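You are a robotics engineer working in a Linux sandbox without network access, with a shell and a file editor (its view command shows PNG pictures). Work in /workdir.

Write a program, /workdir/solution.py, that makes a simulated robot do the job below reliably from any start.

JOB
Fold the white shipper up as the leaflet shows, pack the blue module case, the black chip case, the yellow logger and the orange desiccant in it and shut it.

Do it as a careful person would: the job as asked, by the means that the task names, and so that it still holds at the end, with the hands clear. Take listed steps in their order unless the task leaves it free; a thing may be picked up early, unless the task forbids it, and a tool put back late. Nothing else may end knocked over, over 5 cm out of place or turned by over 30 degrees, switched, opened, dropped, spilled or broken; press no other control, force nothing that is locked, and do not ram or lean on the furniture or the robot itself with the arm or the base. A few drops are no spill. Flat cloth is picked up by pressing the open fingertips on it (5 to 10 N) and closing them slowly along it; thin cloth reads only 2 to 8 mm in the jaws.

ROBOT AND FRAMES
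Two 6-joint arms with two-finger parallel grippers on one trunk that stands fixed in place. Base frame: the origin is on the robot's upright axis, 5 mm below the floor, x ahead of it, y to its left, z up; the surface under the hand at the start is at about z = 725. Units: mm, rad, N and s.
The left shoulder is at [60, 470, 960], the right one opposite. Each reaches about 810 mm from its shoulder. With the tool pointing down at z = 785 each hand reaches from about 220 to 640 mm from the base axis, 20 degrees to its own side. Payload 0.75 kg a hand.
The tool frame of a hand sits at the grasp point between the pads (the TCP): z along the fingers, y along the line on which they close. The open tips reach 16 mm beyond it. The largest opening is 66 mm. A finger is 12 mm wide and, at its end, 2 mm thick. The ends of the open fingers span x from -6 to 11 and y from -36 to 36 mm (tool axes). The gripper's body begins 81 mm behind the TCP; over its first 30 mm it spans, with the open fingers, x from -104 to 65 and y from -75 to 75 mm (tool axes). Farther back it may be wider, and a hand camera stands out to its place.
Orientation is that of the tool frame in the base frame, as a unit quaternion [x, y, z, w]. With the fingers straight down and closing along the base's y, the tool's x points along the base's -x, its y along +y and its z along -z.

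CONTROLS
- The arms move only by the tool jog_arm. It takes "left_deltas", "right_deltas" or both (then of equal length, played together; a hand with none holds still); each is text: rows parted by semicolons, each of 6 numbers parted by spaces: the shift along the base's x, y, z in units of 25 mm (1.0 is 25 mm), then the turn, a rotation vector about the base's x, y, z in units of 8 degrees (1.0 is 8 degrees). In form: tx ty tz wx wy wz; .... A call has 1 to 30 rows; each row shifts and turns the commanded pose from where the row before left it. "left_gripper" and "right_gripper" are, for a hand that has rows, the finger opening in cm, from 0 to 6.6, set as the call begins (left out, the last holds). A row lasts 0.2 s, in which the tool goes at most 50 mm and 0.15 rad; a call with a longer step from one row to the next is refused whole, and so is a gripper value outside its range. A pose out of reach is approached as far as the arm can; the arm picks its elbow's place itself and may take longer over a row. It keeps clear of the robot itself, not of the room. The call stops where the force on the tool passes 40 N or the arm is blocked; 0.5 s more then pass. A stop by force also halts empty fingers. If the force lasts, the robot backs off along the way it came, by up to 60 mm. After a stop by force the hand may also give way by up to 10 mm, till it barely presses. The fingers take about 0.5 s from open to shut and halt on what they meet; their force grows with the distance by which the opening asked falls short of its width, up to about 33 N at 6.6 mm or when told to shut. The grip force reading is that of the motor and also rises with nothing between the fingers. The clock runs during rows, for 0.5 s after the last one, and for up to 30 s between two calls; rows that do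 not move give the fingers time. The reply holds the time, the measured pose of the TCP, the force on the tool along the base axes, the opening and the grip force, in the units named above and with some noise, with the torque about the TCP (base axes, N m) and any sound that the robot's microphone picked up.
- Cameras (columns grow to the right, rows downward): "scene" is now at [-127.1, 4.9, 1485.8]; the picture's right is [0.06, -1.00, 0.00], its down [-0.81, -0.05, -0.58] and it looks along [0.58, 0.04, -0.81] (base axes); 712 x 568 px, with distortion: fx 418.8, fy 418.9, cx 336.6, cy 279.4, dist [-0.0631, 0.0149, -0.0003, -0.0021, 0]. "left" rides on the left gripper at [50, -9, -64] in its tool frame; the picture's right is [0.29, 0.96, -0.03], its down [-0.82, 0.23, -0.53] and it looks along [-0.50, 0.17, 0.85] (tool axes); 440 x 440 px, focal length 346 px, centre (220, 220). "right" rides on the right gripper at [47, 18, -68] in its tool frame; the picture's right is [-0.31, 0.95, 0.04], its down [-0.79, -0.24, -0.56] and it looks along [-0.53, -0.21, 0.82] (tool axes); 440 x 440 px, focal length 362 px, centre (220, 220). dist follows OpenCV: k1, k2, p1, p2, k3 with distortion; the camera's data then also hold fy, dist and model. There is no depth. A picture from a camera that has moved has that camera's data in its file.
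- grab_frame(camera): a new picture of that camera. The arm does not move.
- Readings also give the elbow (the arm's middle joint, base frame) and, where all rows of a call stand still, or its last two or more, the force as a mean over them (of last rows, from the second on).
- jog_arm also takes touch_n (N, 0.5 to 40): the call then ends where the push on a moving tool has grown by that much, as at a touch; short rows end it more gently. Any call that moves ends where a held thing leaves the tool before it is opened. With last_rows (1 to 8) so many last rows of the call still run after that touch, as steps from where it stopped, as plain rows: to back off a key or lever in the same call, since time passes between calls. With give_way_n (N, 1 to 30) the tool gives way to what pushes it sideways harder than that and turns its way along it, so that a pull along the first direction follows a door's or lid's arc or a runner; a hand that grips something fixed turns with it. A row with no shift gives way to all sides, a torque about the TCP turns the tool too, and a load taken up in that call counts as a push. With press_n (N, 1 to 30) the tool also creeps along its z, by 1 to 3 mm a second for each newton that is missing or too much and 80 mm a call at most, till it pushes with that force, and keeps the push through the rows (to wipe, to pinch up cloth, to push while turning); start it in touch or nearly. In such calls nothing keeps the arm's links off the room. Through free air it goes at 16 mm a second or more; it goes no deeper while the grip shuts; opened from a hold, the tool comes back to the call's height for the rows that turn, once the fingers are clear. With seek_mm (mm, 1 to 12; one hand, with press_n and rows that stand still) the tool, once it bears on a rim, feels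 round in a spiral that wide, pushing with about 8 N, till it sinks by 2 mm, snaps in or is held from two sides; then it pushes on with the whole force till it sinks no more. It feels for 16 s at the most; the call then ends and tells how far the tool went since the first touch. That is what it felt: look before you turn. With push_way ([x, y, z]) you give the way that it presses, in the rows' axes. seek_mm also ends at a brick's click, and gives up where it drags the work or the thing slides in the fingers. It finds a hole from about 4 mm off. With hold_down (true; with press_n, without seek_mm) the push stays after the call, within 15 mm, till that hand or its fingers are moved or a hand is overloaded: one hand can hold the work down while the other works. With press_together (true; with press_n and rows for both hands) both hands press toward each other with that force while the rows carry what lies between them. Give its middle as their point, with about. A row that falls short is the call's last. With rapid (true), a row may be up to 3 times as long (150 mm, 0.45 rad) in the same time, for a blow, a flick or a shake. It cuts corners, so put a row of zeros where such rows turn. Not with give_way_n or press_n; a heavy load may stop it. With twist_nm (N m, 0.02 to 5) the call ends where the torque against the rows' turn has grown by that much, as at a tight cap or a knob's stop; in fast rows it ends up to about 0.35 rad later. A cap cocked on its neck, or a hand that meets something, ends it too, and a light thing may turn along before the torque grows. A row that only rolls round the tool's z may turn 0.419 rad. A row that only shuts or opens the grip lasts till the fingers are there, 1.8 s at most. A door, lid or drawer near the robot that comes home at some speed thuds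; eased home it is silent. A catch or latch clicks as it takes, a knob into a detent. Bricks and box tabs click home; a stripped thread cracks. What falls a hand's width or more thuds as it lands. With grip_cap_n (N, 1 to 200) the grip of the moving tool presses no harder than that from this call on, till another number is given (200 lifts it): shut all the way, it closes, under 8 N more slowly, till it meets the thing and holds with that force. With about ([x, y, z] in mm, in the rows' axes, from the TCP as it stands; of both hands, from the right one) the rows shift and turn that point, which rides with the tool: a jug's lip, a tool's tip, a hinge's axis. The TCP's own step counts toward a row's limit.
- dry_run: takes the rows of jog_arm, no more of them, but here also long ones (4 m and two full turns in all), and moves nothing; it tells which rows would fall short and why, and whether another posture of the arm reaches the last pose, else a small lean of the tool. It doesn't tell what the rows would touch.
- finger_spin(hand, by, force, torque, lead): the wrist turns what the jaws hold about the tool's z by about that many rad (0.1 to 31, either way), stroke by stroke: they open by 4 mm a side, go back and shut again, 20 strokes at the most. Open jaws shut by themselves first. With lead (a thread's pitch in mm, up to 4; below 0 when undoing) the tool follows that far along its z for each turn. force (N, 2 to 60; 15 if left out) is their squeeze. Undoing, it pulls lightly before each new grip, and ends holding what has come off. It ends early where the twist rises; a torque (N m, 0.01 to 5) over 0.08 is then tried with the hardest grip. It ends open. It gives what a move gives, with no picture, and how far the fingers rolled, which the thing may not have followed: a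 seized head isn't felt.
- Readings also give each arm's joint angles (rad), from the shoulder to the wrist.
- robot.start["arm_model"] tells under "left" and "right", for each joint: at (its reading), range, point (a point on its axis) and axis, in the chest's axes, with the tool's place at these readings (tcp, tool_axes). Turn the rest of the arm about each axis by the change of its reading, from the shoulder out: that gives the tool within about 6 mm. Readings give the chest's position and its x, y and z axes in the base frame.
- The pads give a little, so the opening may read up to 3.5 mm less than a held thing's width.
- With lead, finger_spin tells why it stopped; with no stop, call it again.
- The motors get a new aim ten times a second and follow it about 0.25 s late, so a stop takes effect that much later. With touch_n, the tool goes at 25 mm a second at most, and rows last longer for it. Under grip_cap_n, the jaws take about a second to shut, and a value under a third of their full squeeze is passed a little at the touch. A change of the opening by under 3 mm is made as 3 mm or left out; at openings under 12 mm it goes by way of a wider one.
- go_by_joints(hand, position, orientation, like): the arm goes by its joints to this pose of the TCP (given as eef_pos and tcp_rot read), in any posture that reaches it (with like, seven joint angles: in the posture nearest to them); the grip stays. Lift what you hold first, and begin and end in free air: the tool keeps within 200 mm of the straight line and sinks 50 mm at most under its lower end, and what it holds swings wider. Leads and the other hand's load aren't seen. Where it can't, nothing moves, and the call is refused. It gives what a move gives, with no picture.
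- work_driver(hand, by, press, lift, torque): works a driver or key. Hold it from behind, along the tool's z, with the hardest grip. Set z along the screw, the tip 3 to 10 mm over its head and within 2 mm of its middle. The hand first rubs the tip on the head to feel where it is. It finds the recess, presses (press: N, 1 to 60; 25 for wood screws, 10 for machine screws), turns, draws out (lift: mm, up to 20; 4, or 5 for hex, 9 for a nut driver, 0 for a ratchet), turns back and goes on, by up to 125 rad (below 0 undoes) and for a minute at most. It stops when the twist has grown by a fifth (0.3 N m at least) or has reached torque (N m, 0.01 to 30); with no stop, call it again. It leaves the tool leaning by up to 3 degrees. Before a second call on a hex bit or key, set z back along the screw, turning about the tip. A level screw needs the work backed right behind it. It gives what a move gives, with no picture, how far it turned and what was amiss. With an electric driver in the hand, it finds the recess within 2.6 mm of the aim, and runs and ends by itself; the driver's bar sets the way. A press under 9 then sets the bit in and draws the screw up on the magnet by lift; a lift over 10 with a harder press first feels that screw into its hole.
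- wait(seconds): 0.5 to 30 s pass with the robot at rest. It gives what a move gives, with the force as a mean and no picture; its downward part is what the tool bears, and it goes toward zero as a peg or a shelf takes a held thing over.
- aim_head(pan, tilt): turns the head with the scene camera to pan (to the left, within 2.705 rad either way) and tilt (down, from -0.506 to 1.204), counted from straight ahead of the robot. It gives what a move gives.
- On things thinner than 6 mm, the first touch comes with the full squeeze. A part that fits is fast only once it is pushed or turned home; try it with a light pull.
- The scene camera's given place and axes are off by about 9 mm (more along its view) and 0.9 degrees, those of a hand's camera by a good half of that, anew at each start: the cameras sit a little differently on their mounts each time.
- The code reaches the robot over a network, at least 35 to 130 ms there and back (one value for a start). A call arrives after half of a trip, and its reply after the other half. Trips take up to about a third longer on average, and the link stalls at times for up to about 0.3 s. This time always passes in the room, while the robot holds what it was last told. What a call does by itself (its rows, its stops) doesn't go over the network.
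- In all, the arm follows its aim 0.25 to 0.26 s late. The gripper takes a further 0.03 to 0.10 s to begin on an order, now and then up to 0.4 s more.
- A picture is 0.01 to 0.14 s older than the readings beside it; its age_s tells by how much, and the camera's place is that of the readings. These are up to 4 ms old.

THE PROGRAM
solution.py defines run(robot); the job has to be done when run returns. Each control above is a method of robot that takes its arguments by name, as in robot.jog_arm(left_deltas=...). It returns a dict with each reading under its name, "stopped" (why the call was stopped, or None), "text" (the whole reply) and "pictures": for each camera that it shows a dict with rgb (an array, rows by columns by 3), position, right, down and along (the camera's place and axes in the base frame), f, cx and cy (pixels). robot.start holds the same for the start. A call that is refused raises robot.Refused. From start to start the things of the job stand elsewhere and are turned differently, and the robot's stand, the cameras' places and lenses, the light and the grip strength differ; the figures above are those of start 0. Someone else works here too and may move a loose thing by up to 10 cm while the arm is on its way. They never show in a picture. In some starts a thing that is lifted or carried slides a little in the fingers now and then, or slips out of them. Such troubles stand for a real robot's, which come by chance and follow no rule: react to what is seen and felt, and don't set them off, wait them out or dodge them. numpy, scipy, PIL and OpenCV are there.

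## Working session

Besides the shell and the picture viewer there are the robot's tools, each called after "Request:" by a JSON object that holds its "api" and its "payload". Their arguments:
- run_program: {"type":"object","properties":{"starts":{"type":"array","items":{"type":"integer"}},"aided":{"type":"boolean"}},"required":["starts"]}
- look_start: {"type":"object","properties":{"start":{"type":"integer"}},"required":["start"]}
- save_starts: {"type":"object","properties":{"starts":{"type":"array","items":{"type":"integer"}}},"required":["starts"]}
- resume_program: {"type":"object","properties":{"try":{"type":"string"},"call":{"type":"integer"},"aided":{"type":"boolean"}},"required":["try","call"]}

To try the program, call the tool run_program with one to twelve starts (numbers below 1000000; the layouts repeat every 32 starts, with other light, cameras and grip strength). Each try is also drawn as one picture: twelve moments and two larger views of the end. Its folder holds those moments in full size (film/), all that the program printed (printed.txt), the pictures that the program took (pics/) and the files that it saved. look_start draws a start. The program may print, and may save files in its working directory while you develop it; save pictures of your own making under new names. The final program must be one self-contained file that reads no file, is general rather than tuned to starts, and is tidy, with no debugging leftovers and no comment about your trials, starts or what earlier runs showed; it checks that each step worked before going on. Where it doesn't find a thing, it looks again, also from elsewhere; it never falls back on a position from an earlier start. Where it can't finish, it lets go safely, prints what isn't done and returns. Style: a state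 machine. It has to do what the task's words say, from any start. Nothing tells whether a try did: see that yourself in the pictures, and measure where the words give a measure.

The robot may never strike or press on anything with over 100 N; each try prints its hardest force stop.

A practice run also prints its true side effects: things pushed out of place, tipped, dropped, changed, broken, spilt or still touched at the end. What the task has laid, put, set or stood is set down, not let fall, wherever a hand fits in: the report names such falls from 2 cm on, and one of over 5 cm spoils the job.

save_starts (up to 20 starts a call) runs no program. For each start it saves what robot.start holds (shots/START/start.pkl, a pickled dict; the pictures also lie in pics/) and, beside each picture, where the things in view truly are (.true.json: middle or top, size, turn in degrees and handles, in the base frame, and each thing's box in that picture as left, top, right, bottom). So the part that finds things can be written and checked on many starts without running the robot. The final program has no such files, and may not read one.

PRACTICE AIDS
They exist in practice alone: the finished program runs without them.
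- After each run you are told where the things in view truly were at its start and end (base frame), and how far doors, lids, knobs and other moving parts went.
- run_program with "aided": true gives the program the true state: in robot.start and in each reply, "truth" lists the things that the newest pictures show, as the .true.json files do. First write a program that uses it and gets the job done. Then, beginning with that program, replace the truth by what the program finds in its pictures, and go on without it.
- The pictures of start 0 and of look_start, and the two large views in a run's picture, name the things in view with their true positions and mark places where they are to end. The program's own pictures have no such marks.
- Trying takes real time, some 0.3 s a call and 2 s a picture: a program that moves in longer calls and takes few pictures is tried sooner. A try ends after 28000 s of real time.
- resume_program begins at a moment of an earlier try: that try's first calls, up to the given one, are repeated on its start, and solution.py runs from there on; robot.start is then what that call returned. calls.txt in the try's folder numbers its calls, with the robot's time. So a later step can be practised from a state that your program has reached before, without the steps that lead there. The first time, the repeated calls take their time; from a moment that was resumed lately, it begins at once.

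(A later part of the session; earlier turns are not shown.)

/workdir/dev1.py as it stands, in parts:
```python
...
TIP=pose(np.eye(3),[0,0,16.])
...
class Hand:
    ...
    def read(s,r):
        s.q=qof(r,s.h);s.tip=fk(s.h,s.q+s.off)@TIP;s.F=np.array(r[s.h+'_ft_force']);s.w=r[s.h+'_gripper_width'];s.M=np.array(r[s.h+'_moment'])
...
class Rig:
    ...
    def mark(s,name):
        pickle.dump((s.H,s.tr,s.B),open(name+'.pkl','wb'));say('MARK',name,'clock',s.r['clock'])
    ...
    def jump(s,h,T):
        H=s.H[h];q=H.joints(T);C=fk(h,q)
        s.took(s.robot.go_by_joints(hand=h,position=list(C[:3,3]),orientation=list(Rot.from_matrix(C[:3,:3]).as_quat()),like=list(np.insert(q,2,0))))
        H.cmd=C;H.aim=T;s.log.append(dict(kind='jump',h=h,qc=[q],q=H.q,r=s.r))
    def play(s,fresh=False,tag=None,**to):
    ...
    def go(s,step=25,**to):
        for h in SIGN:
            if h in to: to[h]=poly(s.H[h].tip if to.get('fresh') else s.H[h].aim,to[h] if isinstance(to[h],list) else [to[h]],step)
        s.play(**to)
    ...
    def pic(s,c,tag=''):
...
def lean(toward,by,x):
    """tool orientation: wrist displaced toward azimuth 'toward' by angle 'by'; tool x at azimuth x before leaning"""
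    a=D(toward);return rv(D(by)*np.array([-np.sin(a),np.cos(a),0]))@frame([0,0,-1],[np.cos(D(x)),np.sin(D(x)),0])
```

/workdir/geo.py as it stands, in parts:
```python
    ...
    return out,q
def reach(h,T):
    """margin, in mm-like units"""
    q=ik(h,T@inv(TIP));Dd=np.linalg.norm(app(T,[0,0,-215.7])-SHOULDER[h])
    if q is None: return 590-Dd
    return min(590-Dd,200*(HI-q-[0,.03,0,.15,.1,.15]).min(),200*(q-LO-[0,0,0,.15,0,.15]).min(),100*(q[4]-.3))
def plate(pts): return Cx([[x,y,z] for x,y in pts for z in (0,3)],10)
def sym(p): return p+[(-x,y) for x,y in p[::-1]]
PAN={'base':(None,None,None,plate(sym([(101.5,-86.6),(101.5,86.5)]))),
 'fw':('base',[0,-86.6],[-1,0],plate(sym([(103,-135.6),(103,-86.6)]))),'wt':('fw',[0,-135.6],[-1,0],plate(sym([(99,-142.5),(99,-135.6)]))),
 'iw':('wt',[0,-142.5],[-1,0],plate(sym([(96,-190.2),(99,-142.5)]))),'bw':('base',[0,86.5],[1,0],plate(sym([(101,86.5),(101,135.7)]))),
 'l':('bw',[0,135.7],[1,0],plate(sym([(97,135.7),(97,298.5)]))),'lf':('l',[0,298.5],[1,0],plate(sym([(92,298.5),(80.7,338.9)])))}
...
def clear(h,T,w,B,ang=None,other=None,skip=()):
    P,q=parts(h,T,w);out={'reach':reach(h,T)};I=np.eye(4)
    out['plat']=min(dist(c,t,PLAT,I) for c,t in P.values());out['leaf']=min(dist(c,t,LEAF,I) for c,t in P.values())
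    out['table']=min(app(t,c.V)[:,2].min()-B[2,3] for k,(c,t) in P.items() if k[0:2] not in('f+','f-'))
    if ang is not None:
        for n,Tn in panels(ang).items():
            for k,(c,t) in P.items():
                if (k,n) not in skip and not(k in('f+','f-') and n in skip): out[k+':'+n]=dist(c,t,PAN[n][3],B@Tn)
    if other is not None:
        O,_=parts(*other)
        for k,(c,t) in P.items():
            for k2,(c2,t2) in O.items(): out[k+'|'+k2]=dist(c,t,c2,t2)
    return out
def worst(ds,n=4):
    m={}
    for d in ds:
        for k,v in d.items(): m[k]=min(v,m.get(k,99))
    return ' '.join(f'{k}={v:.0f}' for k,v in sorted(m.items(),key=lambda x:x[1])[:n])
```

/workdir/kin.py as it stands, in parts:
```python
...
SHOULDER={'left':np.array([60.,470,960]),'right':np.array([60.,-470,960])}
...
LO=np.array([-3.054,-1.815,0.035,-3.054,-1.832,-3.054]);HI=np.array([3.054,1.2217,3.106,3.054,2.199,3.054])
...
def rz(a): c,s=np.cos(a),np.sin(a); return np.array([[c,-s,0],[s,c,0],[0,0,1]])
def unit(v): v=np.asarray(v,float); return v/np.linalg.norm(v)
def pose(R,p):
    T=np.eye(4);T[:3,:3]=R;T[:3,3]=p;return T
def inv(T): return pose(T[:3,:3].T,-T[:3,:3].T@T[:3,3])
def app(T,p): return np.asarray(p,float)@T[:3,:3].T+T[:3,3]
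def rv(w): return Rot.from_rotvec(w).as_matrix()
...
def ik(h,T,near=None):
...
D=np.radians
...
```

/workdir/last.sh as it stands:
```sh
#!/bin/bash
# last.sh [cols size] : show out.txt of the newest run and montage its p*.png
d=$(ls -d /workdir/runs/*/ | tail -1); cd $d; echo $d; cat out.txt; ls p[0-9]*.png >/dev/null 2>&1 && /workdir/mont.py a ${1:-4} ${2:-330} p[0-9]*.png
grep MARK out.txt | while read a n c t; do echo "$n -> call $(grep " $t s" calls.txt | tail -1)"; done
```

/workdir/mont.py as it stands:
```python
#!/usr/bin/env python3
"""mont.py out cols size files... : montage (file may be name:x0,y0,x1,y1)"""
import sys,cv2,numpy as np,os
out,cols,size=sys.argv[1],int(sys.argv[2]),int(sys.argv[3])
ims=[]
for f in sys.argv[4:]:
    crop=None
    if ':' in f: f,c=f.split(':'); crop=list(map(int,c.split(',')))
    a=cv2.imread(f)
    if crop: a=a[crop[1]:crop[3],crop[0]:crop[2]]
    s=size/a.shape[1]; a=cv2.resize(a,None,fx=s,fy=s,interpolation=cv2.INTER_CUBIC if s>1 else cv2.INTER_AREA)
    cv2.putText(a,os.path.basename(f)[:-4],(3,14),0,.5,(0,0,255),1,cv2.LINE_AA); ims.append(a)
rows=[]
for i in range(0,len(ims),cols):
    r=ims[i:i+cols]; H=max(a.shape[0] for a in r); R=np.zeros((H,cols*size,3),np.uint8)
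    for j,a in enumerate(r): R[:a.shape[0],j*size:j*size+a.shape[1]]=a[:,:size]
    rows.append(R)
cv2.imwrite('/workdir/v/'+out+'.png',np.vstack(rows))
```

View /workdir/v/a.png

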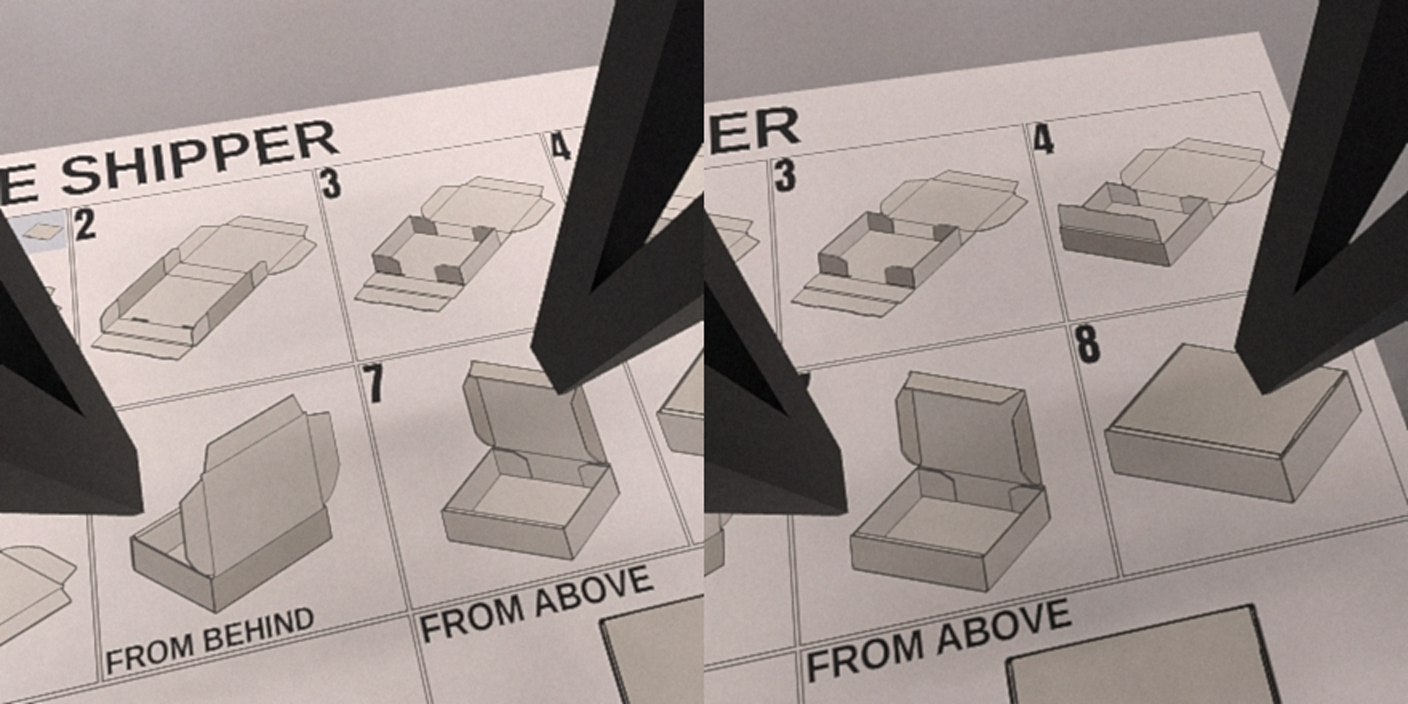

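```bash
cd /workdir && cat >> dev1.py <<'E'
class Flap:
    """frame at a crease: u outward, z up"""
    def __init__(s,B,p,out,lam,xaz):
        s.B=B;s.p=np.r_[p,0.];s.u=np.array([np.cos(D(out)),np.sin(D(out)),0]);s.ax=np.cross(s.u,[0,0,1]);s.R0=lean(xaz if lam>0 else xaz+180,abs(lam),xaz)
    def at(s,u,z,phi,off=0):
        R=rv(D(phi)*s.ax)
        return s.B@pose(R@s.R0,s.p+u*s.u+[0,0,z]+off*R@s.u)
E
cat > solution.py <<'E'
import sys; sys.path.insert(0,'/workdir')
from dev1 import *
def run(robot):
    g=Rig(robot);g.B=B=pose(rz(D(10.7)),[443,-56,715.5])
    g.jump('left',pose(lean(0,0,180),[330,450,984]))
    f=Flap(B,[-101.5,-45],180,10,-90)
    g.jump('right',f.at(-13,70,-2,33))
    g.go(right=f.at(-13,12,-2,33),right_gripper=6.6,tag='hover');g.pic('right')
    g.mark('a')
    g.go(right=f.at(-13,3.5,-2,33),step=3,tag='down')
    g.play(right=[f.at(-13,3.5,-2,33)]*4,right_push=[0,0,-22],tag='press');g.pic('right')
    g.play(right=[f.at(-13,3.5,-2,31.5)]*4,right_gripper=0,grip_cap_n=13,tag='pinch');g.pic('right')
    w=lambda p:13*np.cos(D(p))+np.sqrt(49**2-(13*np.sin(D(p)))**2)
    for a,b in ((0,10),(10,25),(25,45)):
        g.play(right=[f.at(-13,3.5,p,w(p)/2) for p in np.arange(a,b+.1,2.5)],tag='roll');g.pic('right')
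    g.pic('scene')
    g.play(right=[g.R.aim]*3,right_push=[0,0,0],right_gripper=6.6)
    g.go(right=f.at(-13,50,0,33),tag='off');g.pic('right')
    g.mark('b')
E
```

```text
(no output)
```

Request:
{"api": "run_program", "payload": {"starts": [7], "aided": true}}

```text
start 7: the program ran to its end; ended at 21 s after 19 calls; force stops 1, the hardest at 53 N; side effects: none; picture: runs/016_start7/film.png
truly, at the start (base frame, mm): white shipper middle [443.0, -56.0, 717.0], turned 11.0 degrees; blue module case middle [545.0, -388.0, 723.0], turned -109.0 degrees; white shipper inside top [443.0, -55.0, 718.0], turned 11.0 degrees; black chip case middle [335.0, 446.0, 724.0], turned 71.0 degrees; yellow logger middle [459.0, -474.0, 724.0], turned 98.0 degrees; orange desiccant middle [458.0, 402.0, 724.0], turned -28.0 degrees; white shipper left front ear middle [340.0, -190.0, 717.0], turned to -0.0 degrees (shut 90.0, open 0.0); white shipper front wall middle [463.0, -166.0, 717.0], turned to -0.0 degrees (shut 90.0, open 0.0); white shipper wall top middle [469.0, -193.0, 717.0], turned to -0.0 degrees (shut 90.0, open 0.0); white shipper inner wall middle [474.0, -220.0, 717.0], turned to -0.0 degrees (shut 90.0, open 0.0); white shipper left side middle [319.0, -80.0, 717.0], turned to 0.0 degrees (shut 90.0, open 0.0); white shipper lid middle [403.0, 157.0, 717.0], turned to 0.0 degrees (shut 90.0, open 0.0); white shipper lid flap middle [384.0, 257.0, 717.0], turned to 0.0 degrees (shut 90.0, open 0.0); white shipper left lid wing middle [288.0, 139.0, 717.0], turned to 0.0 degrees (shut 90.0, open 0.0); white shipper back wall middle [422.0, 53.0, 717.0], turned to -0.0 degrees (shut 90.0, open 0.0); white shipper right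 lid wing middle [516.0, 182.0, 717.0], turned to 0.0 degrees (shut 90.0, open 0.0)
truly, at the end (base frame, mm): white shipper middle [445.0, -54.0, 717.0], turned 11.0 degrees; blue module case middle [545.0, -388.0, 723.0], turned -109.0 degrees; white shipper inside top [445.0, -52.0, 718.0], turned 11.0 degrees; black chip case middle [335.0, 446.0, 724.0], turned 71.0 degrees; yellow logger middle [459.0, -474.0, 724.0], turned 98.0 degrees; orange desiccant middle [458.0, 402.0, 724.0], turned -28.0 degrees; white shipper left side middle [323.0, -77.0, 726.0], turned to 22.3 degrees (shut 90.0, open 0.0); white shipper left front ear middle [344.0, -188.0, 726.0], turned to -0.0 degrees (shut 90.0, open 0.0); white shipper front wall middle [466.0, -163.0, 717.0], turned to 0.0 degrees (shut 90.0, open 0.0); white shipper left back ear middle [302.0, 31.0, 726.0], turned to 0.0 degrees (shut 90.0, open 0.0); white shipper inner wall middle [476.0, -218.0, 717.0], turned to -0.0 degrees (shut 90.0, open 0.0); white shipper back wall middle [424.0, 55.0, 717.0], turned to -0.0 degrees (shut 90.0, open 0.0); white shipper right side middle [569.0, -30.0, 717.0], turned to 0.0 degrees (shut 90.0, open 0.0); white shipper right front ear middle [590.0, -141.0, 717.0], turned to 0.0 degrees (shut 90.0, open 0.0); white shipper left lid wing middle [289.0, 141.0, 717.0], turned to 0.5 degrees (shut 90.0, open 0.0); white shipper lid middle [404.0, 159.0, 717.0], turned to 0.0 degrees (shut 90.0, open 0.0)
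truly, parts that move: white shipper left front ear turns from 90 (shut) to 0 (open) degrees: -0 at the start, -0 to -0 on the way, -0 at the end; white shipper front wall turns from 90 (shut) to 0 (open) degrees: -0 at the start, -0 to 0.1 on the way, 0 at the end; white shipper wall top turns from 90 (shut) to 0 (open) degrees: -0 at the start, -0 to -0 on the way, -0 at the end; white shipper inner wall turns from 90 (shut) to 0 (open) degrees: -0 at the start, -0 to -0 on the way, -0 at the end; white shipper left side turns from 90 (shut) to 0 (open) degrees: 0 at the start, 0 to 52.1 on the way, 22.3 at the end; white shipper lid turns from 90 (shut) to 0 (open) degrees: 0 at the start, 0 to 0 on the way, 0 at the end; white shipper lid flap turns from 90 (shut) to 0 (open) degrees: 0 at the start, 0 to 0 on the way, 0 at the end; white shipper left lid wing turns from 90 (shut) to 0 (open) degrees: 0 at the start, 0 to 0.5 on the way, 0.5 at the end
```

```bash
cd /workdir && ./last.sh 4 300
```

```text
/workdir/runs/016_start7/
hover r aim [-121.5  -45.    10.8] err [ 2.2  0.3 -0.9] F [1. 0. 2.] w 65.9
   pic 1 r  [443.0, -56.0, 717.0] 11.0 0 
MARK a clock 5.2
down r aim [-121.5  -45.     2.3] err [2.7 0.2 0.7] F [-2. -2.  5.] w 65.9
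press r aim [-121.5  -45.     2.3] err [ 3.  -0.5  0.6] F [ 1.  0. 31.] w 65.7
   pic 2 r  [443.0, -57.0, 717.0] 11.0 0 
pinch r aim [-120.   -45.     2.4] err [1.7 0.2 0.9] F [-4. -2. 25.] w 61.5
   pic 3 r  [441.0, -57.0, 717.0] 10.0 0 
roll r aim [-118.9  -45.     8.9] err [ 1.2 -0.7 -0.4] F [-5. -2. 26.] w 60.6
   pic 4 r  [441.0, -57.0, 717.0] 11.0 0 ls=14.9
roll r aim [-115.9  -45.    16.3] err [ 2.  -0.3 -0.2] F [-6. -1. 27.] w 58.8
   pic 5 r  [441.0, -57.0, 717.0] 11.0 0 ls=33.2
roll r aim [-108.8  -45.    23.8] err [-3.1 -0.3 -1.5] F [-12.  -4.  31.] w 49.8
   pic 6 r  [441.0, -57.0, 717.0] 11.0 0 ls=51.9
   pic 7 s  [441.0, -57.0, 717.0] 11.0 0 ls=51.3
  !! stopped in row 1 (right hand): the force on the tool passed its limit at 53 N (the readings are from after the stop); the commanded pose is now the measured one []
off r aim [-121.5  -45.    50. ] err [ 7.1  5.  10.4] F [ 6.  5. -4.] w 53.8
   pic 8 r  [445.0, -54.0, 717.0] 11.0 0 ls=22.3
MARK b clock 21.1
a -> call 3 5.2 s jog_arm
b -> call 18 21.1 s jog_arm
```

View /workdir/v/a.png

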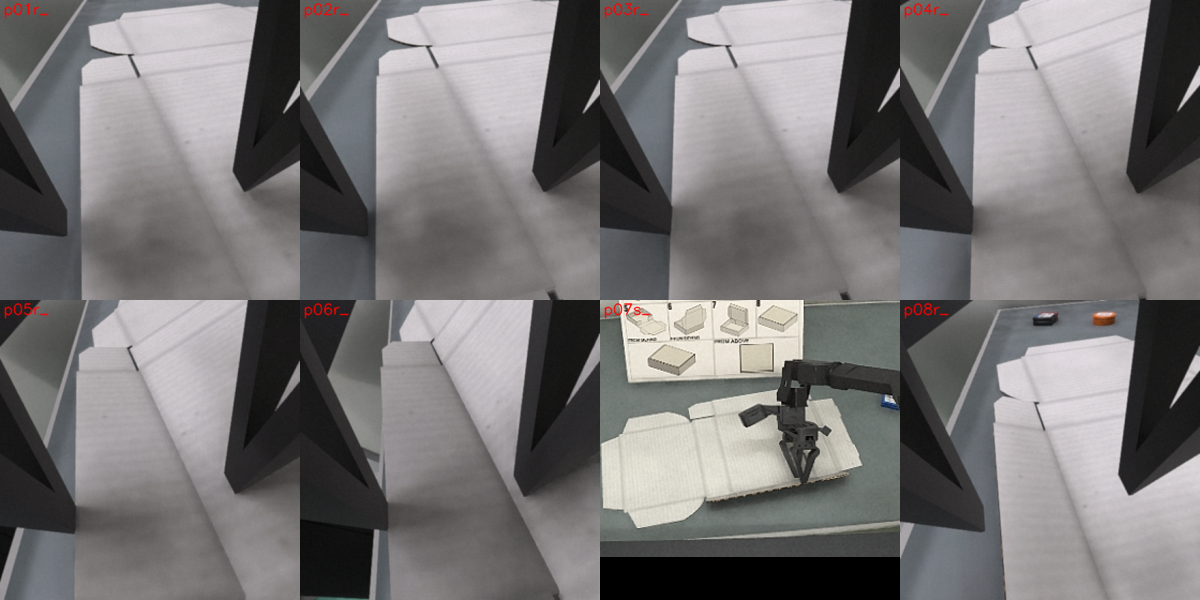

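```bash
cd /workdir
cat > o1.py <<'E'
from geo import *
from dev1 import Flap
import time
B=pose(np.eye(3),[425,-50,720])
def side_path(sx,y0,lam):
    f=Flap(B,[sx*101.5,y0],90-90*sx,lam,-90);n='rs' if sx>0 else 'ls';out=[]
    for p in (-2,20,40): out.append((f.at(-13,3.5,p,31),62,{n:p*1.28}))
    for a in (22,60,100,135): out.append((f.at(38*np.cos(D(a)),38*np.sin(D(a)),0,-25),50,{n:a}))
    return out
for sx in (-1,1):
  for y0,lam in ((-45,10),(-45,25),(-20,30),(-60,20)):
    P=side_path(sx,y0,lam)
    print(sx,y0,lam,worst([clear('right',T,w,B,a,skip=('base','ls','rs')) for T,w,a in P]))
    for hy,to,by in ((40,110,35),(40,120,45),(0,120,45),(60,120,35)):
        K=B@pose(lean(to,by,to),[-sx*20,hy,3])
        print('     K',hy,to,by,worst([clear('left',K,0,B,a,other=('right',T,w),skip=('base',)) for T,w,a in P[3:]],3))
E
time python3 o1.py
```

```text
-1 -45 10 f+:lfe=19 f-:fw=19 reach=22 f-:lfe=23
     K 40 110 35 reach=6 d405|d405=13 f+:bw=17
     K 40 120 45 reach=-14 cam:lbe=6 cam:bw=7
     K 0 120 45 reach=-19 d405|d405=-6 cam:lbe=1
     K 60 120 35 reach=-7 f+:bw=9 f-:bw=11
-1 -45 25 reach=0 f+:lfe=12 f-:fw=13 f-:lfe=18
     K 40 110 35 reach=6 f+:bw=17 rail:ls=18
     K 40 120 45 reach=-14 cam:lbe=6 cam:bw=7
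     K 0 120 45 reach=-19 cam:lbe=1 cam:ls=5
     K 60 120 35 reach=-7 f+:bw=9 f-:bw=11
-1 -20 30 reach=1 f-:fw=18 rail:base=18 rail:fw=18
     K 40 110 35 reach=6 f+:bw=17 rail:ls=18
     K 40 120 45 reach=-14 cam:lbe=6 cam:bw=7
     K 0 120 45 reach=-19 cam:lbe=1 cam:ls=5
     K 60 120 35 reach=-7 f+:bw=9 f-:bw=11
-1 -60 20 reach=3 f+:lfe=6 f-:fw=8 f-:lfe=14
     K 40 110 35 reach=6 f+:bw=17 rail:ls=18
     K 40 120 45 reach=-14 cam:lbe=6 cam:bw=7
     K 0 120 45 reach=-19 cam:lbe=1 cam:ls=5
     K 60 120 35 reach=-7 f+:bw=9 f-:bw=11
1 -45 10 reach=-11 f-:rfe=19 f+:fw=19 f+:rfe=23
     K 40 110 35 reach=-3 d405|d405=13 f+:bw=17
     K 40 120 45 reach=-12 cam:l=7 cam:bw=8
     K 0 120 45 reach=-22 cam:base=7 cam:bw=7
     K 60 120 35 reach=-16 f+:bw=9 f-:bw=11
1 -45 25 reach=-19 f-:rfe=12 f+:fw=13 f+:rfe=18
     K 40 110 35 reach=-3 f+:bw=17 f-:bw=19
     K 40 120 45 reach=-12 cam:l=7 cam:bw=8
     K 0 120 45 reach=-22 cam:base=7 cam:bw=7
     K 60 120 35 reach=-16 f+:bw=9 f-:bw=11
1 -20 30 reach=-17 f+:fw=18 rail:base=18 rail:fw=18
     K 40 110 35 reach=-3 d405|d405=17 f+:bw=17
     K 40 120 45 reach=-12 cam:l=7 cam:bw=8
     K 0 120 45 reach=-22 cam:base=7 cam:bw=7
     K 60 120 35 reach=-16 f+:bw=9 f-:bw=11
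1 -60 20 reach=-17 f-:rfe=6 f+:fw=8 f+:rfe=14
     K 40 110 35 reach=-3 f+:bw=17 f-:bw=19
     K 40 120 45 reach=-12 cam:l=7 cam:bw=8
     K 0 120 45 reach=-22 cam:base=7 cam:bw=7
     K 60 120 35 reach=-16 f+:bw=9 f-:bw=11
real	0m1.123s
user	0m1.199s
sys	0m0.080s
```

```bash
cd /workdir && python3 - <<'E'
s=open('geo.py').read()
a=s.index('def reach');b=s.index('def plate')
s=s[:a]+'''def reach(h,T):
    q=ik(h,T@inv(TIP));Dd=np.linalg.norm(app(T,[0,0,-215.7])-SHOULDER[h])
    if q is None: return dict(far=595-Dd)
    return dict(far=595-Dd,lim=min(200*(HI-q-[0,.03,0,.15,.1,.15]).min(),200*(q-LO-[0,0,0,.15,0,.15]).min()),sing=100*(q[4]-.15))
'''+s[b:]
s=s.replace("out={'reach':reach(h,T)}","out=reach(h,T)")
open('geo.py','w').write(s)
E
cat >> dev1.py <<'E'
def radial(h,p,by,roll=0,side=0):
    d=SHOULDER[h]-p;az=np.degrees(np.arctan2(d[1],d[0]));u=unit([d[0],d[1],0])
    return pose(rv(D(side)*u)@lean(az,by,az)@rz(D(roll)),p)
E
cat > o1.py <<'E'
from geo import *
from dev1 import Flap,radial
B=pose(np.eye(3),[415,-50,720])
def side_path(sx,y0,lam):
    f=Flap(B,[sx*101.5,y0],90-90*sx,lam,-90);n='rs' if sx>0 else 'ls';out=[]
    for p in (-2,20,40): out.append((f.at(-13,3.5,p,31),62,{n:p*1.28}))
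    for a in (22,60,100,135): out.append((f.at(38*np.cos(D(a)),38*np.sin(D(a)),0,-20),40,{n:a}))
    return out
for sx,y0,lam in ((-1,-45,0),(-1,-45,10),(1,-45,10),(1,-45,15),(1,-55,15)):
    P=side_path(sx,y0,lam)
    print(sx,y0,lam,worst([clear('right',T,w,B,a,skip=PAN) for T,w,a in P]))
    for hx,hy,by in ((0,50,25),(0,50,30),(-sx*30,50,30),(sx*20,50,30),(0,20,30)):
        K=radial('left',app(B,[hx,hy,3]),by)
        print('     K',hx,hy,by,worst([clear('left',K,0,B,a,other=('right',T,w),skip=('base','bw')) for T,w,a in P[3:]],3))
E
time python3 o1.py
```

```text
-1 -45 0 plat=17 rail:fw=28 rail:base=28 lim=39
     K 0 50 25 motor|d405=-8 d405|d405=-4 d405|rail=5
     K 0 50 30 d405|d405=-8 motor|d405=0 cam:lbe=2
     K 30 50 30 d405|d405=10 rail|d405=12 motor|d405=13
     K -20 50 30 d405|d405=-21 cam:lbe=-4 motor|d405=-0
     K 0 20 30 motor|d405=-19 d405|d405=-16 d405|rail=-8
-1 -45 10 plat=16 rail:base=28 rail:fw=28 sing=36
     K 0 50 25 d405|d405=4 cam:lbe=9 motor|d405=10
     K 0 50 30 cam:lbe=2 d405|d405=4 cam:ls=10
     K 30 50 30 cam:lbe=13 d405|d405=19 motor|d405=19
     K -20 50 30 d405|d405=-12 cam:lbe=-4 f-:ls=5
     K 0 20 30 d405|d405=-7 motor|d405=-2 d405|rail=2
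1 -45 10 lim=2 far=6 sing=21 rail:base=28
     K 0 50 25 d405|d405=-9 d405|rail=16 d405|motor=20
     K 0 50 30 d405|d405=-7 sing=14 d405|rail=20
     K -30 50 30 sing=9 d405|d405=14 d405|rail=26
     K 20 50 30 d405|d405=-14 sing=18 d405|rail=23
     K 0 20 30 d405|d405=-8 d405|rail=2 d405|motor=14
1 -45 15 sing=10 lim=13 far=16 rail:base=26
     K 0 50 25 d405|d405=-8 d405|rail=22 d405|motor=26
     K 0 50 30 d405|d405=3 sing=14 cam:lbe=26
     K -30 50 30 sing=9 d405|d405=17 cam:lbe=26
     K 20 50 30 d405|d405=-8 sing=18 d405|rail=25
     K 0 20 30 d405|d405=-7 d405|rail=9 d405|motor=19
1 -55 15 sing=9 lim=18 far=22 rail:fw=24
     K 0 50 25 d405|d405=-1 d405|rail=25 sing=29
     K 0 50 30 d405|d405=9 sing=14 cam:lbe=26
     K -30 50 30 sing=9 d405|d405=18 cam:lbe=26
     K 20 50 30 d405|d405=-1 sing=18 cam:l=26
     K 0 20 30 d405|d405=-5 d405|rail=13 sing=22
real	0m0.876s
user	0m1.005s
sys	0m0.048s
```

```bash
cd /workdir && cat > solution.py <<'E'
import sys; sys.path.insert(0,'/workdir')
from dev1 import *
def run(robot):
    g=Rig(robot,'016_start7/b');g.B=B=pose(rz(D(10.9)),[445,-54,715.5])
    f=Flap(B,[-101.5,-45],180,10,-90)
    g.jump('right',f.at(-13,70,-2,33))
    def stroke(a,s,p0,ps,cap):
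        g.go(right=f.at(-a,70,p0,33),right_gripper=6.6)
        g.go(right=f.at(-a,12,p0,33))
        g.go(right=f.at(-a,3.5,p0,33),step=3)
        g.play(right=[f.at(-a,3.5,p0,33)]*4,right_push=[0,0,-20],tag='press')
        w=lambda p:a*np.cos(D(p))+np.sqrt(max(0,49**2-(s+a*np.sin(D(p)))**2))
        g.play(right=[f.at(-a,3.5,p0,w(p0)/2)]*4,right_gripper=0,grip_cap_n=cap,tag='pinch');g.pic('right')
        for b in ps:
            g.play(right=[f.at(-a,3.5,p,w(p)/2) for p in np.arange(p0,b+.1,2.5)],tag='roll');g.pic('right');p0=b
    stroke(17,18,0,(15,30,40,50),10)
    g.mark('c')
    g.play(right=[g.R.aim]*4,right_gripper=0,grip_cap_n=20,tag='more');g.pic('right')
E
```

```text
(no output)
```

Request:
{"api": "resume_program", "payload": {"try": "016_start7", "call": 19, "aided": true}}

```text
start 7: the program crashed; ended at 36 s after 13 calls; force stops 1, the hardest at 53 N; side effects: shipper is still touched; shipper left side is still touched; picture: runs/017_start7/film.png
truly, at the start (base frame, mm): white shipper middle [443.0, -56.0, 717.0], turned 11.0 degrees; blue module case middle [545.0, -388.0, 723.0], turned -109.0 degrees; white shipper inside top [443.0, -55.0, 718.0], turned 11.0 degrees; black chip case middle [335.0, 446.0, 724.0], turned 71.0 degrees; yellow logger middle [459.0, -474.0, 724.0], turned 98.0 degrees; orange desiccant middle [458.0, 402.0, 724.0], turned -28.0 degrees; white shipper left front ear middle [340.0, -190.0, 717.0], turned to -0.0 degrees (shut 90.0, open 0.0); white shipper front wall middle [463.0, -166.0, 717.0], turned to -0.0 degrees (shut 90.0, open 0.0); white shipper wall top middle [469.0, -193.0, 717.0], turned to -0.0 degrees (shut 90.0, open 0.0); white shipper inner wall middle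 [474.0, -220.0, 717.0], turned to -0.0 degrees (shut 90.0, open 0.0); white shipper left side middle [319.0, -80.0, 717.0], turned to 0.0 degrees (shut 90.0, open 0.0); white shipper lid middle [403.0, 157.0, 717.0], turned to 0.0 degrees (shut 90.0, open 0.0); white shipper lid flap middle [384.0, 257.0, 717.0], turned to 0.0 degrees (shut 90.0, open 0.0); white shipper left lid wing middle [288.0, 139.0, 717.0], turned to 0.0 degrees (shut 90.0, open 0.0); white shipper back wall middle [422.0, 53.0, 717.0], turned to -0.0 degrees (shut 90.0, open 0.0); white shipper right lid wing middle [516.0, 182.0, 717.0], turned to 0.0 degrees (shut 90.0, open 0.0)
truly, at the end (base frame, mm): white shipper middle [445.0, -53.0, 717.0], turned 11.0 degrees; blue module case middle [545.0, -388.0, 723.0], turned -109.0 degrees; white shipper inside top [445.0, -51.0, 718.0], turned 11.0 degrees; black chip case middle [335.0, 446.0, 724.0], turned 71.0 degrees; yellow logger middle [459.0, -474.0, 724.0], turned 98.0 degrees; orange desiccant middle [458.0, 402.0, 724.0], turned -28.0 degrees; white shipper left side middle [339.0, -73.0, 741.0], turned to 74.1 degrees (shut 90.0, open 0.0); white shipper left front ear middle [360.0, -184.0, 740.0], turned to -0.0 degrees (shut 90.0, open 0.0); white shipper front wall middle [466.0, -162.0, 717.0], turned to 0.0 degrees (shut 90.0, open 0.0); white shipper wall top middle [472.0, -190.0, 717.0], turned to -0.0 degrees (shut 90.0, open 0.0); white shipper inner wall middle [477.0, -217.0, 717.0], turned to -0.0 degrees (shut 90.0, open 0.0); white shipper left back ear middle [318.0, 35.0, 740.0], turned to 0.0 degrees (shut 90.0, open 0.0); white shipper back wall middle [424.0, 56.0, 717.0], turned to 0.0 degrees (shut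 90.0, open 0.0); white shipper right side middle [569.0, -29.0, 717.0], turned to 0.0 degrees (shut 90.0, open 0.0); white shipper left lid wing middle [290.0, 142.0, 717.0], turned to 0.5 degrees (shut 90.0, open 0.0); white shipper right back ear middle [548.0, 80.0, 717.0], turned to 0.9 degrees (shut 90.0, open 0.0)
truly, parts that move: white shipper left front ear turns from 90 (shut) to 0 (open) degrees: -0 at the start, -0 to -0 on the way, -0 at the end; white shipper front wall turns from 90 (shut) to 0 (open) degrees: -0 at the start, -0 to 0.1 on the way, 0 at the end; white shipper wall top turns from 90 (shut) to 0 (open) degrees: -0 at the start, -0 to -0 on the way, -0 at the end; white shipper inner wall turns from 90 (shut) to 0 (open) degrees: -0 at the start, -0 to -0 on the way, -0 at the end; white shipper left side turns from 90 (shut) to 0 (open) degrees: 0 at the start, 0 to 74.1 on the way, 74.1 at the end; white shipper lid turns from 90 (shut) to 0 (open) degrees: 0 at the start, 0 to 0 on the way, 0 at the end; white shipper lid flap turns from 90 (shut) to 0 (open) degrees: 0 at the start, 0 to 0 on the way, 0 at the end; white shipper left lid wing turns from 90 (shut) to 0 (open) degrees: 0 at the start, 0 to 0.5 on the way, 0.5 at the end
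Traceback (most recent call last):
  File "solution.py", line 16, in run
    stroke(17,18,0,(15,30,40,50),10)
    ~~~~~~^^^^^^^^^^^^^^^^^^^^^^^^^^
  File "solution.py", line 15, in stroke
    g.play(right=[f.at(-a,3.5,p,w(p)/2) for p in np.arange(p0,b+.1,2.5)],tag='roll');g.pic('right');p0=b
    ~~~~~~^^^^^^^^^^^^^^^^^^^^^^^^^^^^^^^^^^^^^^^^^^^^^^^^^^^^^^^^^^^^^^^^^^^^^^^^^^
  File "/workdir/dev1.py", line 66, in play
    R={h:s.H[h].rows(P+[P[-1]]*(n-len(P)),fresh) for h,P in to.items()}
         ~~~~~~~~~~~^^^^^^^^^^^^^^^^^^^^^^^^^^^^
  File "/workdir/dev1.py", line 30, in rows
    for T in path: Q.append(s.joints(T,Q[-1]))
                            ~~~~~~~~^^^^^^^^^
  File "/workdir/dev1.py", line 26, in joints
    if q is None or (q-s.off<LO).any() or (q-s.off>HI).any(): raise ValueError(f'unreachable {s.h} {T[:3,3]} {q}')
                                                              ^^^^^^^^^^^^^^^^^^^^^^^^^^^^^^^^^^^^^^^^^^^^^^^^^^^^
ValueError: unreachable right [ 355.1 -117.1  737.7] [ 0.6  1.3  0.7  0.5  1.9 -1.1]
```

```bash
cd /workdir && ./last.sh 6 220
```

```text
/workdir/runs/017_start7/
press r aim [-117.5  -45.     3.5] err [ 3.  -0.7  0.2] F [-5. -2. 30.] w 65.1
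pinch r aim [-115.8  -45.     3.5] err [ 3.7 -1.4  0.2] F [-2. -2. 24.] w 59.4
   pic 1 r  [445.0, -53.0, 717.0] 11.0 0 ls=22.6
roll r aim [-113.5  -45.    11.3] err [ 3.6 -1.   0.3] F [-5. -1. 23.] w 56.7
   pic 2 r  [445.0, -53.0, 717.0] 11.0 0 ls=42.1
roll r aim [-108.7  -45.    17.5] err [ 3.6 -1.2 -0.9] F [-5. -0. 24.] w 51.9
   pic 3 r  [445.0, -53.0, 717.0] 11.0 0 ls=62.0
roll r aim [-104.6  -45.    20.4] err [ 2.5 -1.9 -0.8] F [-7. -1. 27.] w 48.0
   pic 4 r  [445.0, -53.0, 717.0] 11.0 0 ls=74.1
```

View /workdir/v/a.png

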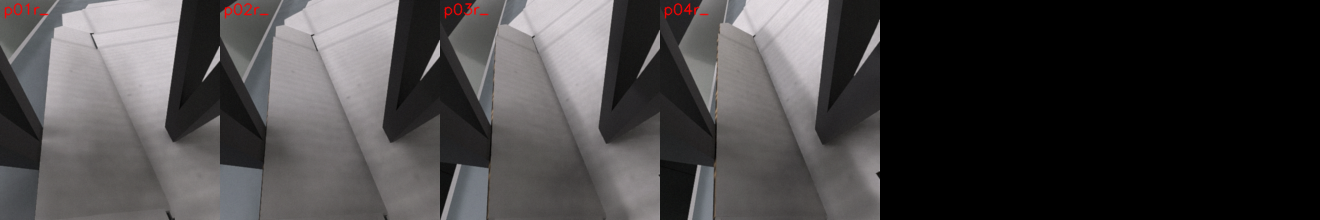

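```bash
cd /workdir && cat > solution.py <<'E'
import sys; sys.path.insert(0,'/workdir')
from dev1 import *
def run(robot):
    g=Rig(robot,'016_start7/b');g.B=B=pose(rz(D(10.9)),[445,-54,715.5])
    f=Flap(B,[-101.5,-45],180,5,-90)
    g.jump('right',f.at(-13,70,-2,33))
    def stroke(a,s,p0,ps,cap):
        g.go(right=f.at(-a,20,p0,33),right_gripper=6.6)
        g.go(right=f.at(-a,10,p0,33))
        g.go(right=f.at(-a,3.5,p0,33),step=3)
        g.play(right=[f.at(-a,3.5,p0,33)]*4,right_push=[0,0,-20],tag='press')
        w=lambda p:a*np.cos(D(p))+np.sqrt(max(0,49**2-(s+a*np.sin(D(p)))**2))
        g.play(right=[f.at(-a,3.5,p0,w(p0)/2)]*4,right_gripper=0,grip_cap_n=cap,tag='pinch');g.pic('right')
        for b in ps:
            g.play(right=[f.at(-a,3.5,p,w(p)/2) for p in np.arange(p0,b+.1,2.5)],tag='roll');g.pic('right');p0=b
        g.play(right=[f.at(-a,3.5,p,w(p)/2) for p in np.arange(p0,9,-5)],tag='back')
        g.play(right=[g.R.aim]*2,right_push=[0,0,0]);g.pic('right')
    stroke(17,18,0,(40,),10)
    g.mark('c')
    stroke(24,32,0,(15,25,30,35),10)
    g.mark('d')
E
```

```text
(no output)
```

Request:
{"api": "resume_program", "payload": {"try": "016_start7", "call": 19, "aided": true}}

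```text
start 7: the program ran to its end; ended at 56 s after 29 calls; force stops 0; side effects: shipper left side is still touched; picture: runs/018_start7/film.png
truly, at the start (base frame, mm): white shipper middle [443.0, -56.0, 717.0], turned 11.0 degrees; blue module case middle [545.0, -388.0, 723.0], turned -109.0 degrees; white shipper inside top [443.0, -55.0, 718.0], turned 11.0 degrees; black chip case middle [335.0, 446.0, 724.0], turned 71.0 degrees; yellow logger middle [459.0, -474.0, 724.0], turned 98.0 degrees; orange desiccant middle [458.0, 402.0, 724.0], turned -28.0 degrees; white shipper left front ear middle [340.0, -190.0, 717.0], turned to -0.0 degrees (shut 90.0, open 0.0); white shipper front wall middle [463.0, -166.0, 717.0], turned to -0.0 degrees (shut 90.0, open 0.0); white shipper wall top middle [469.0, -193.0, 717.0], turned to -0.0 degrees (shut 90.0, open 0.0); white shipper inner wall middle [474.0, -220.0, 717.0], turned to -0.0 degrees (shut 90.0, open 0.0); white shipper left side middle [319.0, -80.0, 717.0], turned to 0.0 degrees (shut 90.0, open 0.0); white shipper lid middle [403.0, 157.0, 717.0], turned to 0.0 degrees (shut 90.0, open 0.0); white shipper lid flap middle [384.0, 257.0, 717.0], turned to 0.0 degrees (shut 90.0, open 0.0); white shipper left lid wing middle [288.0, 139.0, 717.0], turned to 0.0 degrees (shut 90.0, open 0.0); white shipper back wall middle [422.0, 53.0, 717.0], turned to -0.0 degrees (shut 90.0, open 0.0); white shipper right lid wing middle [516.0, 182.0, 717.0], turned to 0.0 degrees (shut 90.0, open 0.0)
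truly, at the end (base frame, mm): white shipper middle [443.0, -54.0, 723.0], turned 10.0 degrees; blue module case middle [545.0, -388.0, 723.0], turned -109.0 degrees; black chip case middle [335.0, 446.0, 724.0], turned 71.0 degrees; yellow logger middle [459.0, -474.0, 724.0], turned 98.0 degrees; orange desiccant middle [458.0, 402.0, 724.0], turned -28.0 degrees; white shipper left side middle [347.0, -72.0, 752.0], turned to 95.0 degrees (shut 90.0, open 0.0); white shipper left front ear middle [366.0, -182.0, 750.0], turned to -0.0 degrees (shut 90.0, open 0.0); white shipper front wall middle [462.0, -164.0, 722.0], turned to 0.0 degrees (shut 90.0, open 0.0); white shipper wall top middle [467.0, -191.0, 721.0], turned to -0.0 degrees (shut 90.0, open 0.0); white shipper inner wall middle [472.0, -218.0, 721.0], turned to -0.0 degrees (shut 90.0, open 0.0); white shipper left back ear middle [328.0, 38.0, 753.0], turned to 0.0 degrees (shut 90.0, open 0.0); white shipper back wall middle [424.0, 55.0, 724.0], turned to -1.4 degrees (shut 90.0, open 0.0); white shipper right side middle [568.0, -33.0, 719.0], turned to 0.2 degrees (shut 90.0, open 0.0); white shipper right front ear middle [587.0, -144.0, 718.0], turned to 0.7 degrees (shut 90.0, open 0.0); white shipper left lid wing middle [292.0, 143.0, 727.0], turned to 0.5 degrees (shut 90.0, open 0.0); white shipper right back ear middle [549.0, 76.0, 721.0], turned to 0.9 degrees (shut 90.0, open 0.0)
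truly, parts that move: white shipper left front ear turns from 90 (shut) to 0 (open) degrees: -0 at the start, -0 to -0 on the way, -0 at the end; white shipper front wall turns from 90 (shut) to 0 (open) degrees: -0 at the start, -0 to 0.1 on the way, 0 at the end; white shipper wall top turns from 90 (shut) to 0 (open) degrees: -0 at the start, -0 to -0 on the way, -0 at the end; white shipper inner wall turns from 90 (shut) to 0 (open) degrees: -0 at the start, -0 to -0 on the way, -0 at the end; white shipper left side turns from 90 (shut) to 0 (open) degrees: 0 at the start, 0 to 120.7 on the way, 95 at the end; white shipper lid turns from 90 (shut) to 0 (open) degrees: 0 at the start, -0.4 to 0 on the way, -0.4 at the end; white shipper lid flap turns from 90 (shut) to 0 (open) degrees: 0 at the start, 0 to 0 on the way, 0 at the end; white shipper left lid wing turns from 90 (shut) to 0 (open) degrees: 0 at the start, 0 to 0.5 on the way, 0.5 at the end
```

```bash
cd /workdir && ./last.sh 6 220
```

```text
/workdir/runs/018_start7/
press r aim [-117.5  -45.     3.5] err [ 2.  -0.8  0.1] F [-4. -3. 25.] w 65.0
pinch r aim [-115.8  -45.     3.5] err [ 2.  -1.6 -0.5] F [-5. -4. 24.] w 58.5
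   pic 1 r  [445.0, -54.0, 717.0] 11.0 0 ls=22.7 rbe=0.9
roll r aim [-104.6  -45.    20.4] err [ 1.1 -1.5 -1.5] F [-7. -2. 26.] w 47.9
   pic 2 r  [445.0, -54.0, 717.0] 11.0 0 ls=73.4 rbe=0.9
back r aim [-114.6  -45.     8.8] err [ 0.5 -2.2 -1.3] F [ 4.  3. 11.] w 42.0
  !! stopped in row 3 (right hand): the held thing left the tool; the commanded pose is now the measured one []
   pic 3 r  [453.0, -50.0, 717.0] 11.0 0 ls=39.7 rbe=0.9
MARK c clock 37.6
press r aim [-110.5  -45.     3.5] err [1.1 1.6 0.2] F [-0. -0. 15.] w 65.9
pinch r aim [-108.1  -45.     3.5] err [3.3 0.6 0.3] F [ 3.  2. 15.] w 49.8
   pic 4 r  [451.0, -52.0, 717.0] 11.0 0 ls=36.0 rbe=0.9
roll r aim [-103.5  -45.    10.5] err [-1.8  0.2 -1.7] F [-7. -4. 18.] w 41.9
   pic 5 r  [451.0, -52.0, 717.0] 11.0 0 ls=55.8 rbe=0.9
roll r aim [-98.7 -45.   13.4] err [-3.5  0.5 -3.4] F [-7. -1. 14.] w 27.9
   pic 6 r  [451.0, -52.0, 717.0] 11.0 0 ls=79.0 rbe=0.9
roll r aim [-95.8 -45.   14.1] err [-1.4 -1.3 -7.8] F [-6. -1.  9.] w 11.9
   pic 7 r  [450.0, -53.0, 717.0] 11.0 0 ls=101.8 rbe=0.9
roll r aim [-92.7 -45.   14.2] err [-1.5 -3.9 -9.9] F [-10.  -5.  10.] w 2.4
   pic 8 r  [447.0, -55.0, 717.0] 11.0 0 ls=120.7 rbe=0.9
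back r aim [-105.4  -45.     8.4] err [ 4.3 -6.9 -3.6] F [8. 3. 2.] w 2.4
   pic 9 r  [443.0, -54.0, 723.0] 10.0 2 bw=-1.4 ls=95.0 rbe=0.9 rfe=0.7
MARK d clock 56.2
c -> call 30 37.6 s jog_arm
d -> call 47 56.2 s jog_arm
```

```bash
cd /workdir
cat > o1.py <<'E'
from geo import *
from dev1 import Flap,radial
B=pose(np.eye(3),[415,-50,720])
for sx in (-1,1):
  n='rs' if sx>0 else 'ls'
  for y0,lam in ((-55,5),(-55,10),(-45,15),(-10,35)):
    f=Flap(B,[sx*101.5,y0],90-90*sx,lam,-90)
    print('pinch',sx,y0,lam,worst([clear('right',f.at(-13,3.5,p,31),62,B,{n:p*1.28},skip=PAN) for p in (-2,15,35)]))
  for y0,lam,hx,hy,by in ((-15,30,0,15,35),(-15,35,0,15,35),(-20,35,0,20,38),(-20,30,0,20,38),(-25,30,0,25,35)):
    f=Flap(B,[sx*101.5,y0],90-90*sx,lam,-90);K=B@pose(lean(90,by,90),[hx,hy,3+5*np.sin(D(by))])
    P=[(f.at(40*np.cos(D(a)),40*np.sin(D(a))+3,0,-20),40,{n:a}) for a in (15,60,100,135)]
    print('   push',y0,lam,hy,by,worst([clear('right',T,w,B,a,other=('left',K,0),skip=PAN) for T,w,a in P]),'|',worst([clear('left',K,0,B,a,skip=['base']) for T,w,a in P],2))
E
python3 o1.py
```

```text
pinch -1 -55 5 plat=16 rail:base=33 rail:fw=33 leaf=40
pinch -1 -55 10 plat=16 rail:fw=31 rail:base=33 sing=34
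pinch -1 -45 15 plat=16 sing=26 rail:base=31 rail:fw=31
pinch -1 -10 35 plat=17 sing=19 cam:lfe=20 cam:fw=22
   push -15 30 15 35 d405|d405=3 sing=19 plat=20 rail|d405=20 | rail:ls=17 rail:lbe=17
   push -15 35 15 35 d405|d405=3 cam:lfe=16 plat=20 sing=23 | rail:ls=17 rail:lbe=17
   push -20 35 20 38 d405|d405=13 cam:lfe=17 plat=20 sing=23 | rail:ls=17 rail:lbe=17
   push -20 30 20 38 d405|d405=3 sing=19 plat=20 cam:lfe=22 | rail:ls=17 rail:lbe=17
   push -25 30 25 35 d405|d405=4 sing=19 plat=20 cam:lfe=22 | rail:lbe=17 rail:ls=19
pinch 1 -55 5 lim=-5 far=1 rail:base=33 rail:fw=33
pinch 1 -55 10 lim=9 far=12 sing=20 rail:fw=31
pinch 1 -45 15 sing=9 lim=13 far=16 rail:base=31
pinch 1 -10 35 lim=-46 sing=4 cam:rfe=20 cam:fw=22
   push -15 30 15 35 d405|d405=3 rail|d405=20 motor|d405=21 cam:rfe=22 | rail:rs=17 rail:rbe=17
   push -15 35 15 35 d405|d405=3 cam:rfe=16 cam:rs=23 motor|d405=25 | rail:rs=17 rail:rbe=17
   push -20 35 20 38 d405|d405=13 cam:rfe=17 cam:rs=25 cam:fw=28 | rail:rs=17 rail:rbe=17
   push -20 30 20 38 d405|d405=3 cam:rfe=22 cam:rs=26 lim=27 | rail:rs=17 rail:rbe=17
   push -25 30 25 35 d405|d405=4 cam:rfe=22 motor|d405=29 lim=29 | rail:rbe=17 rail:rs=19
```

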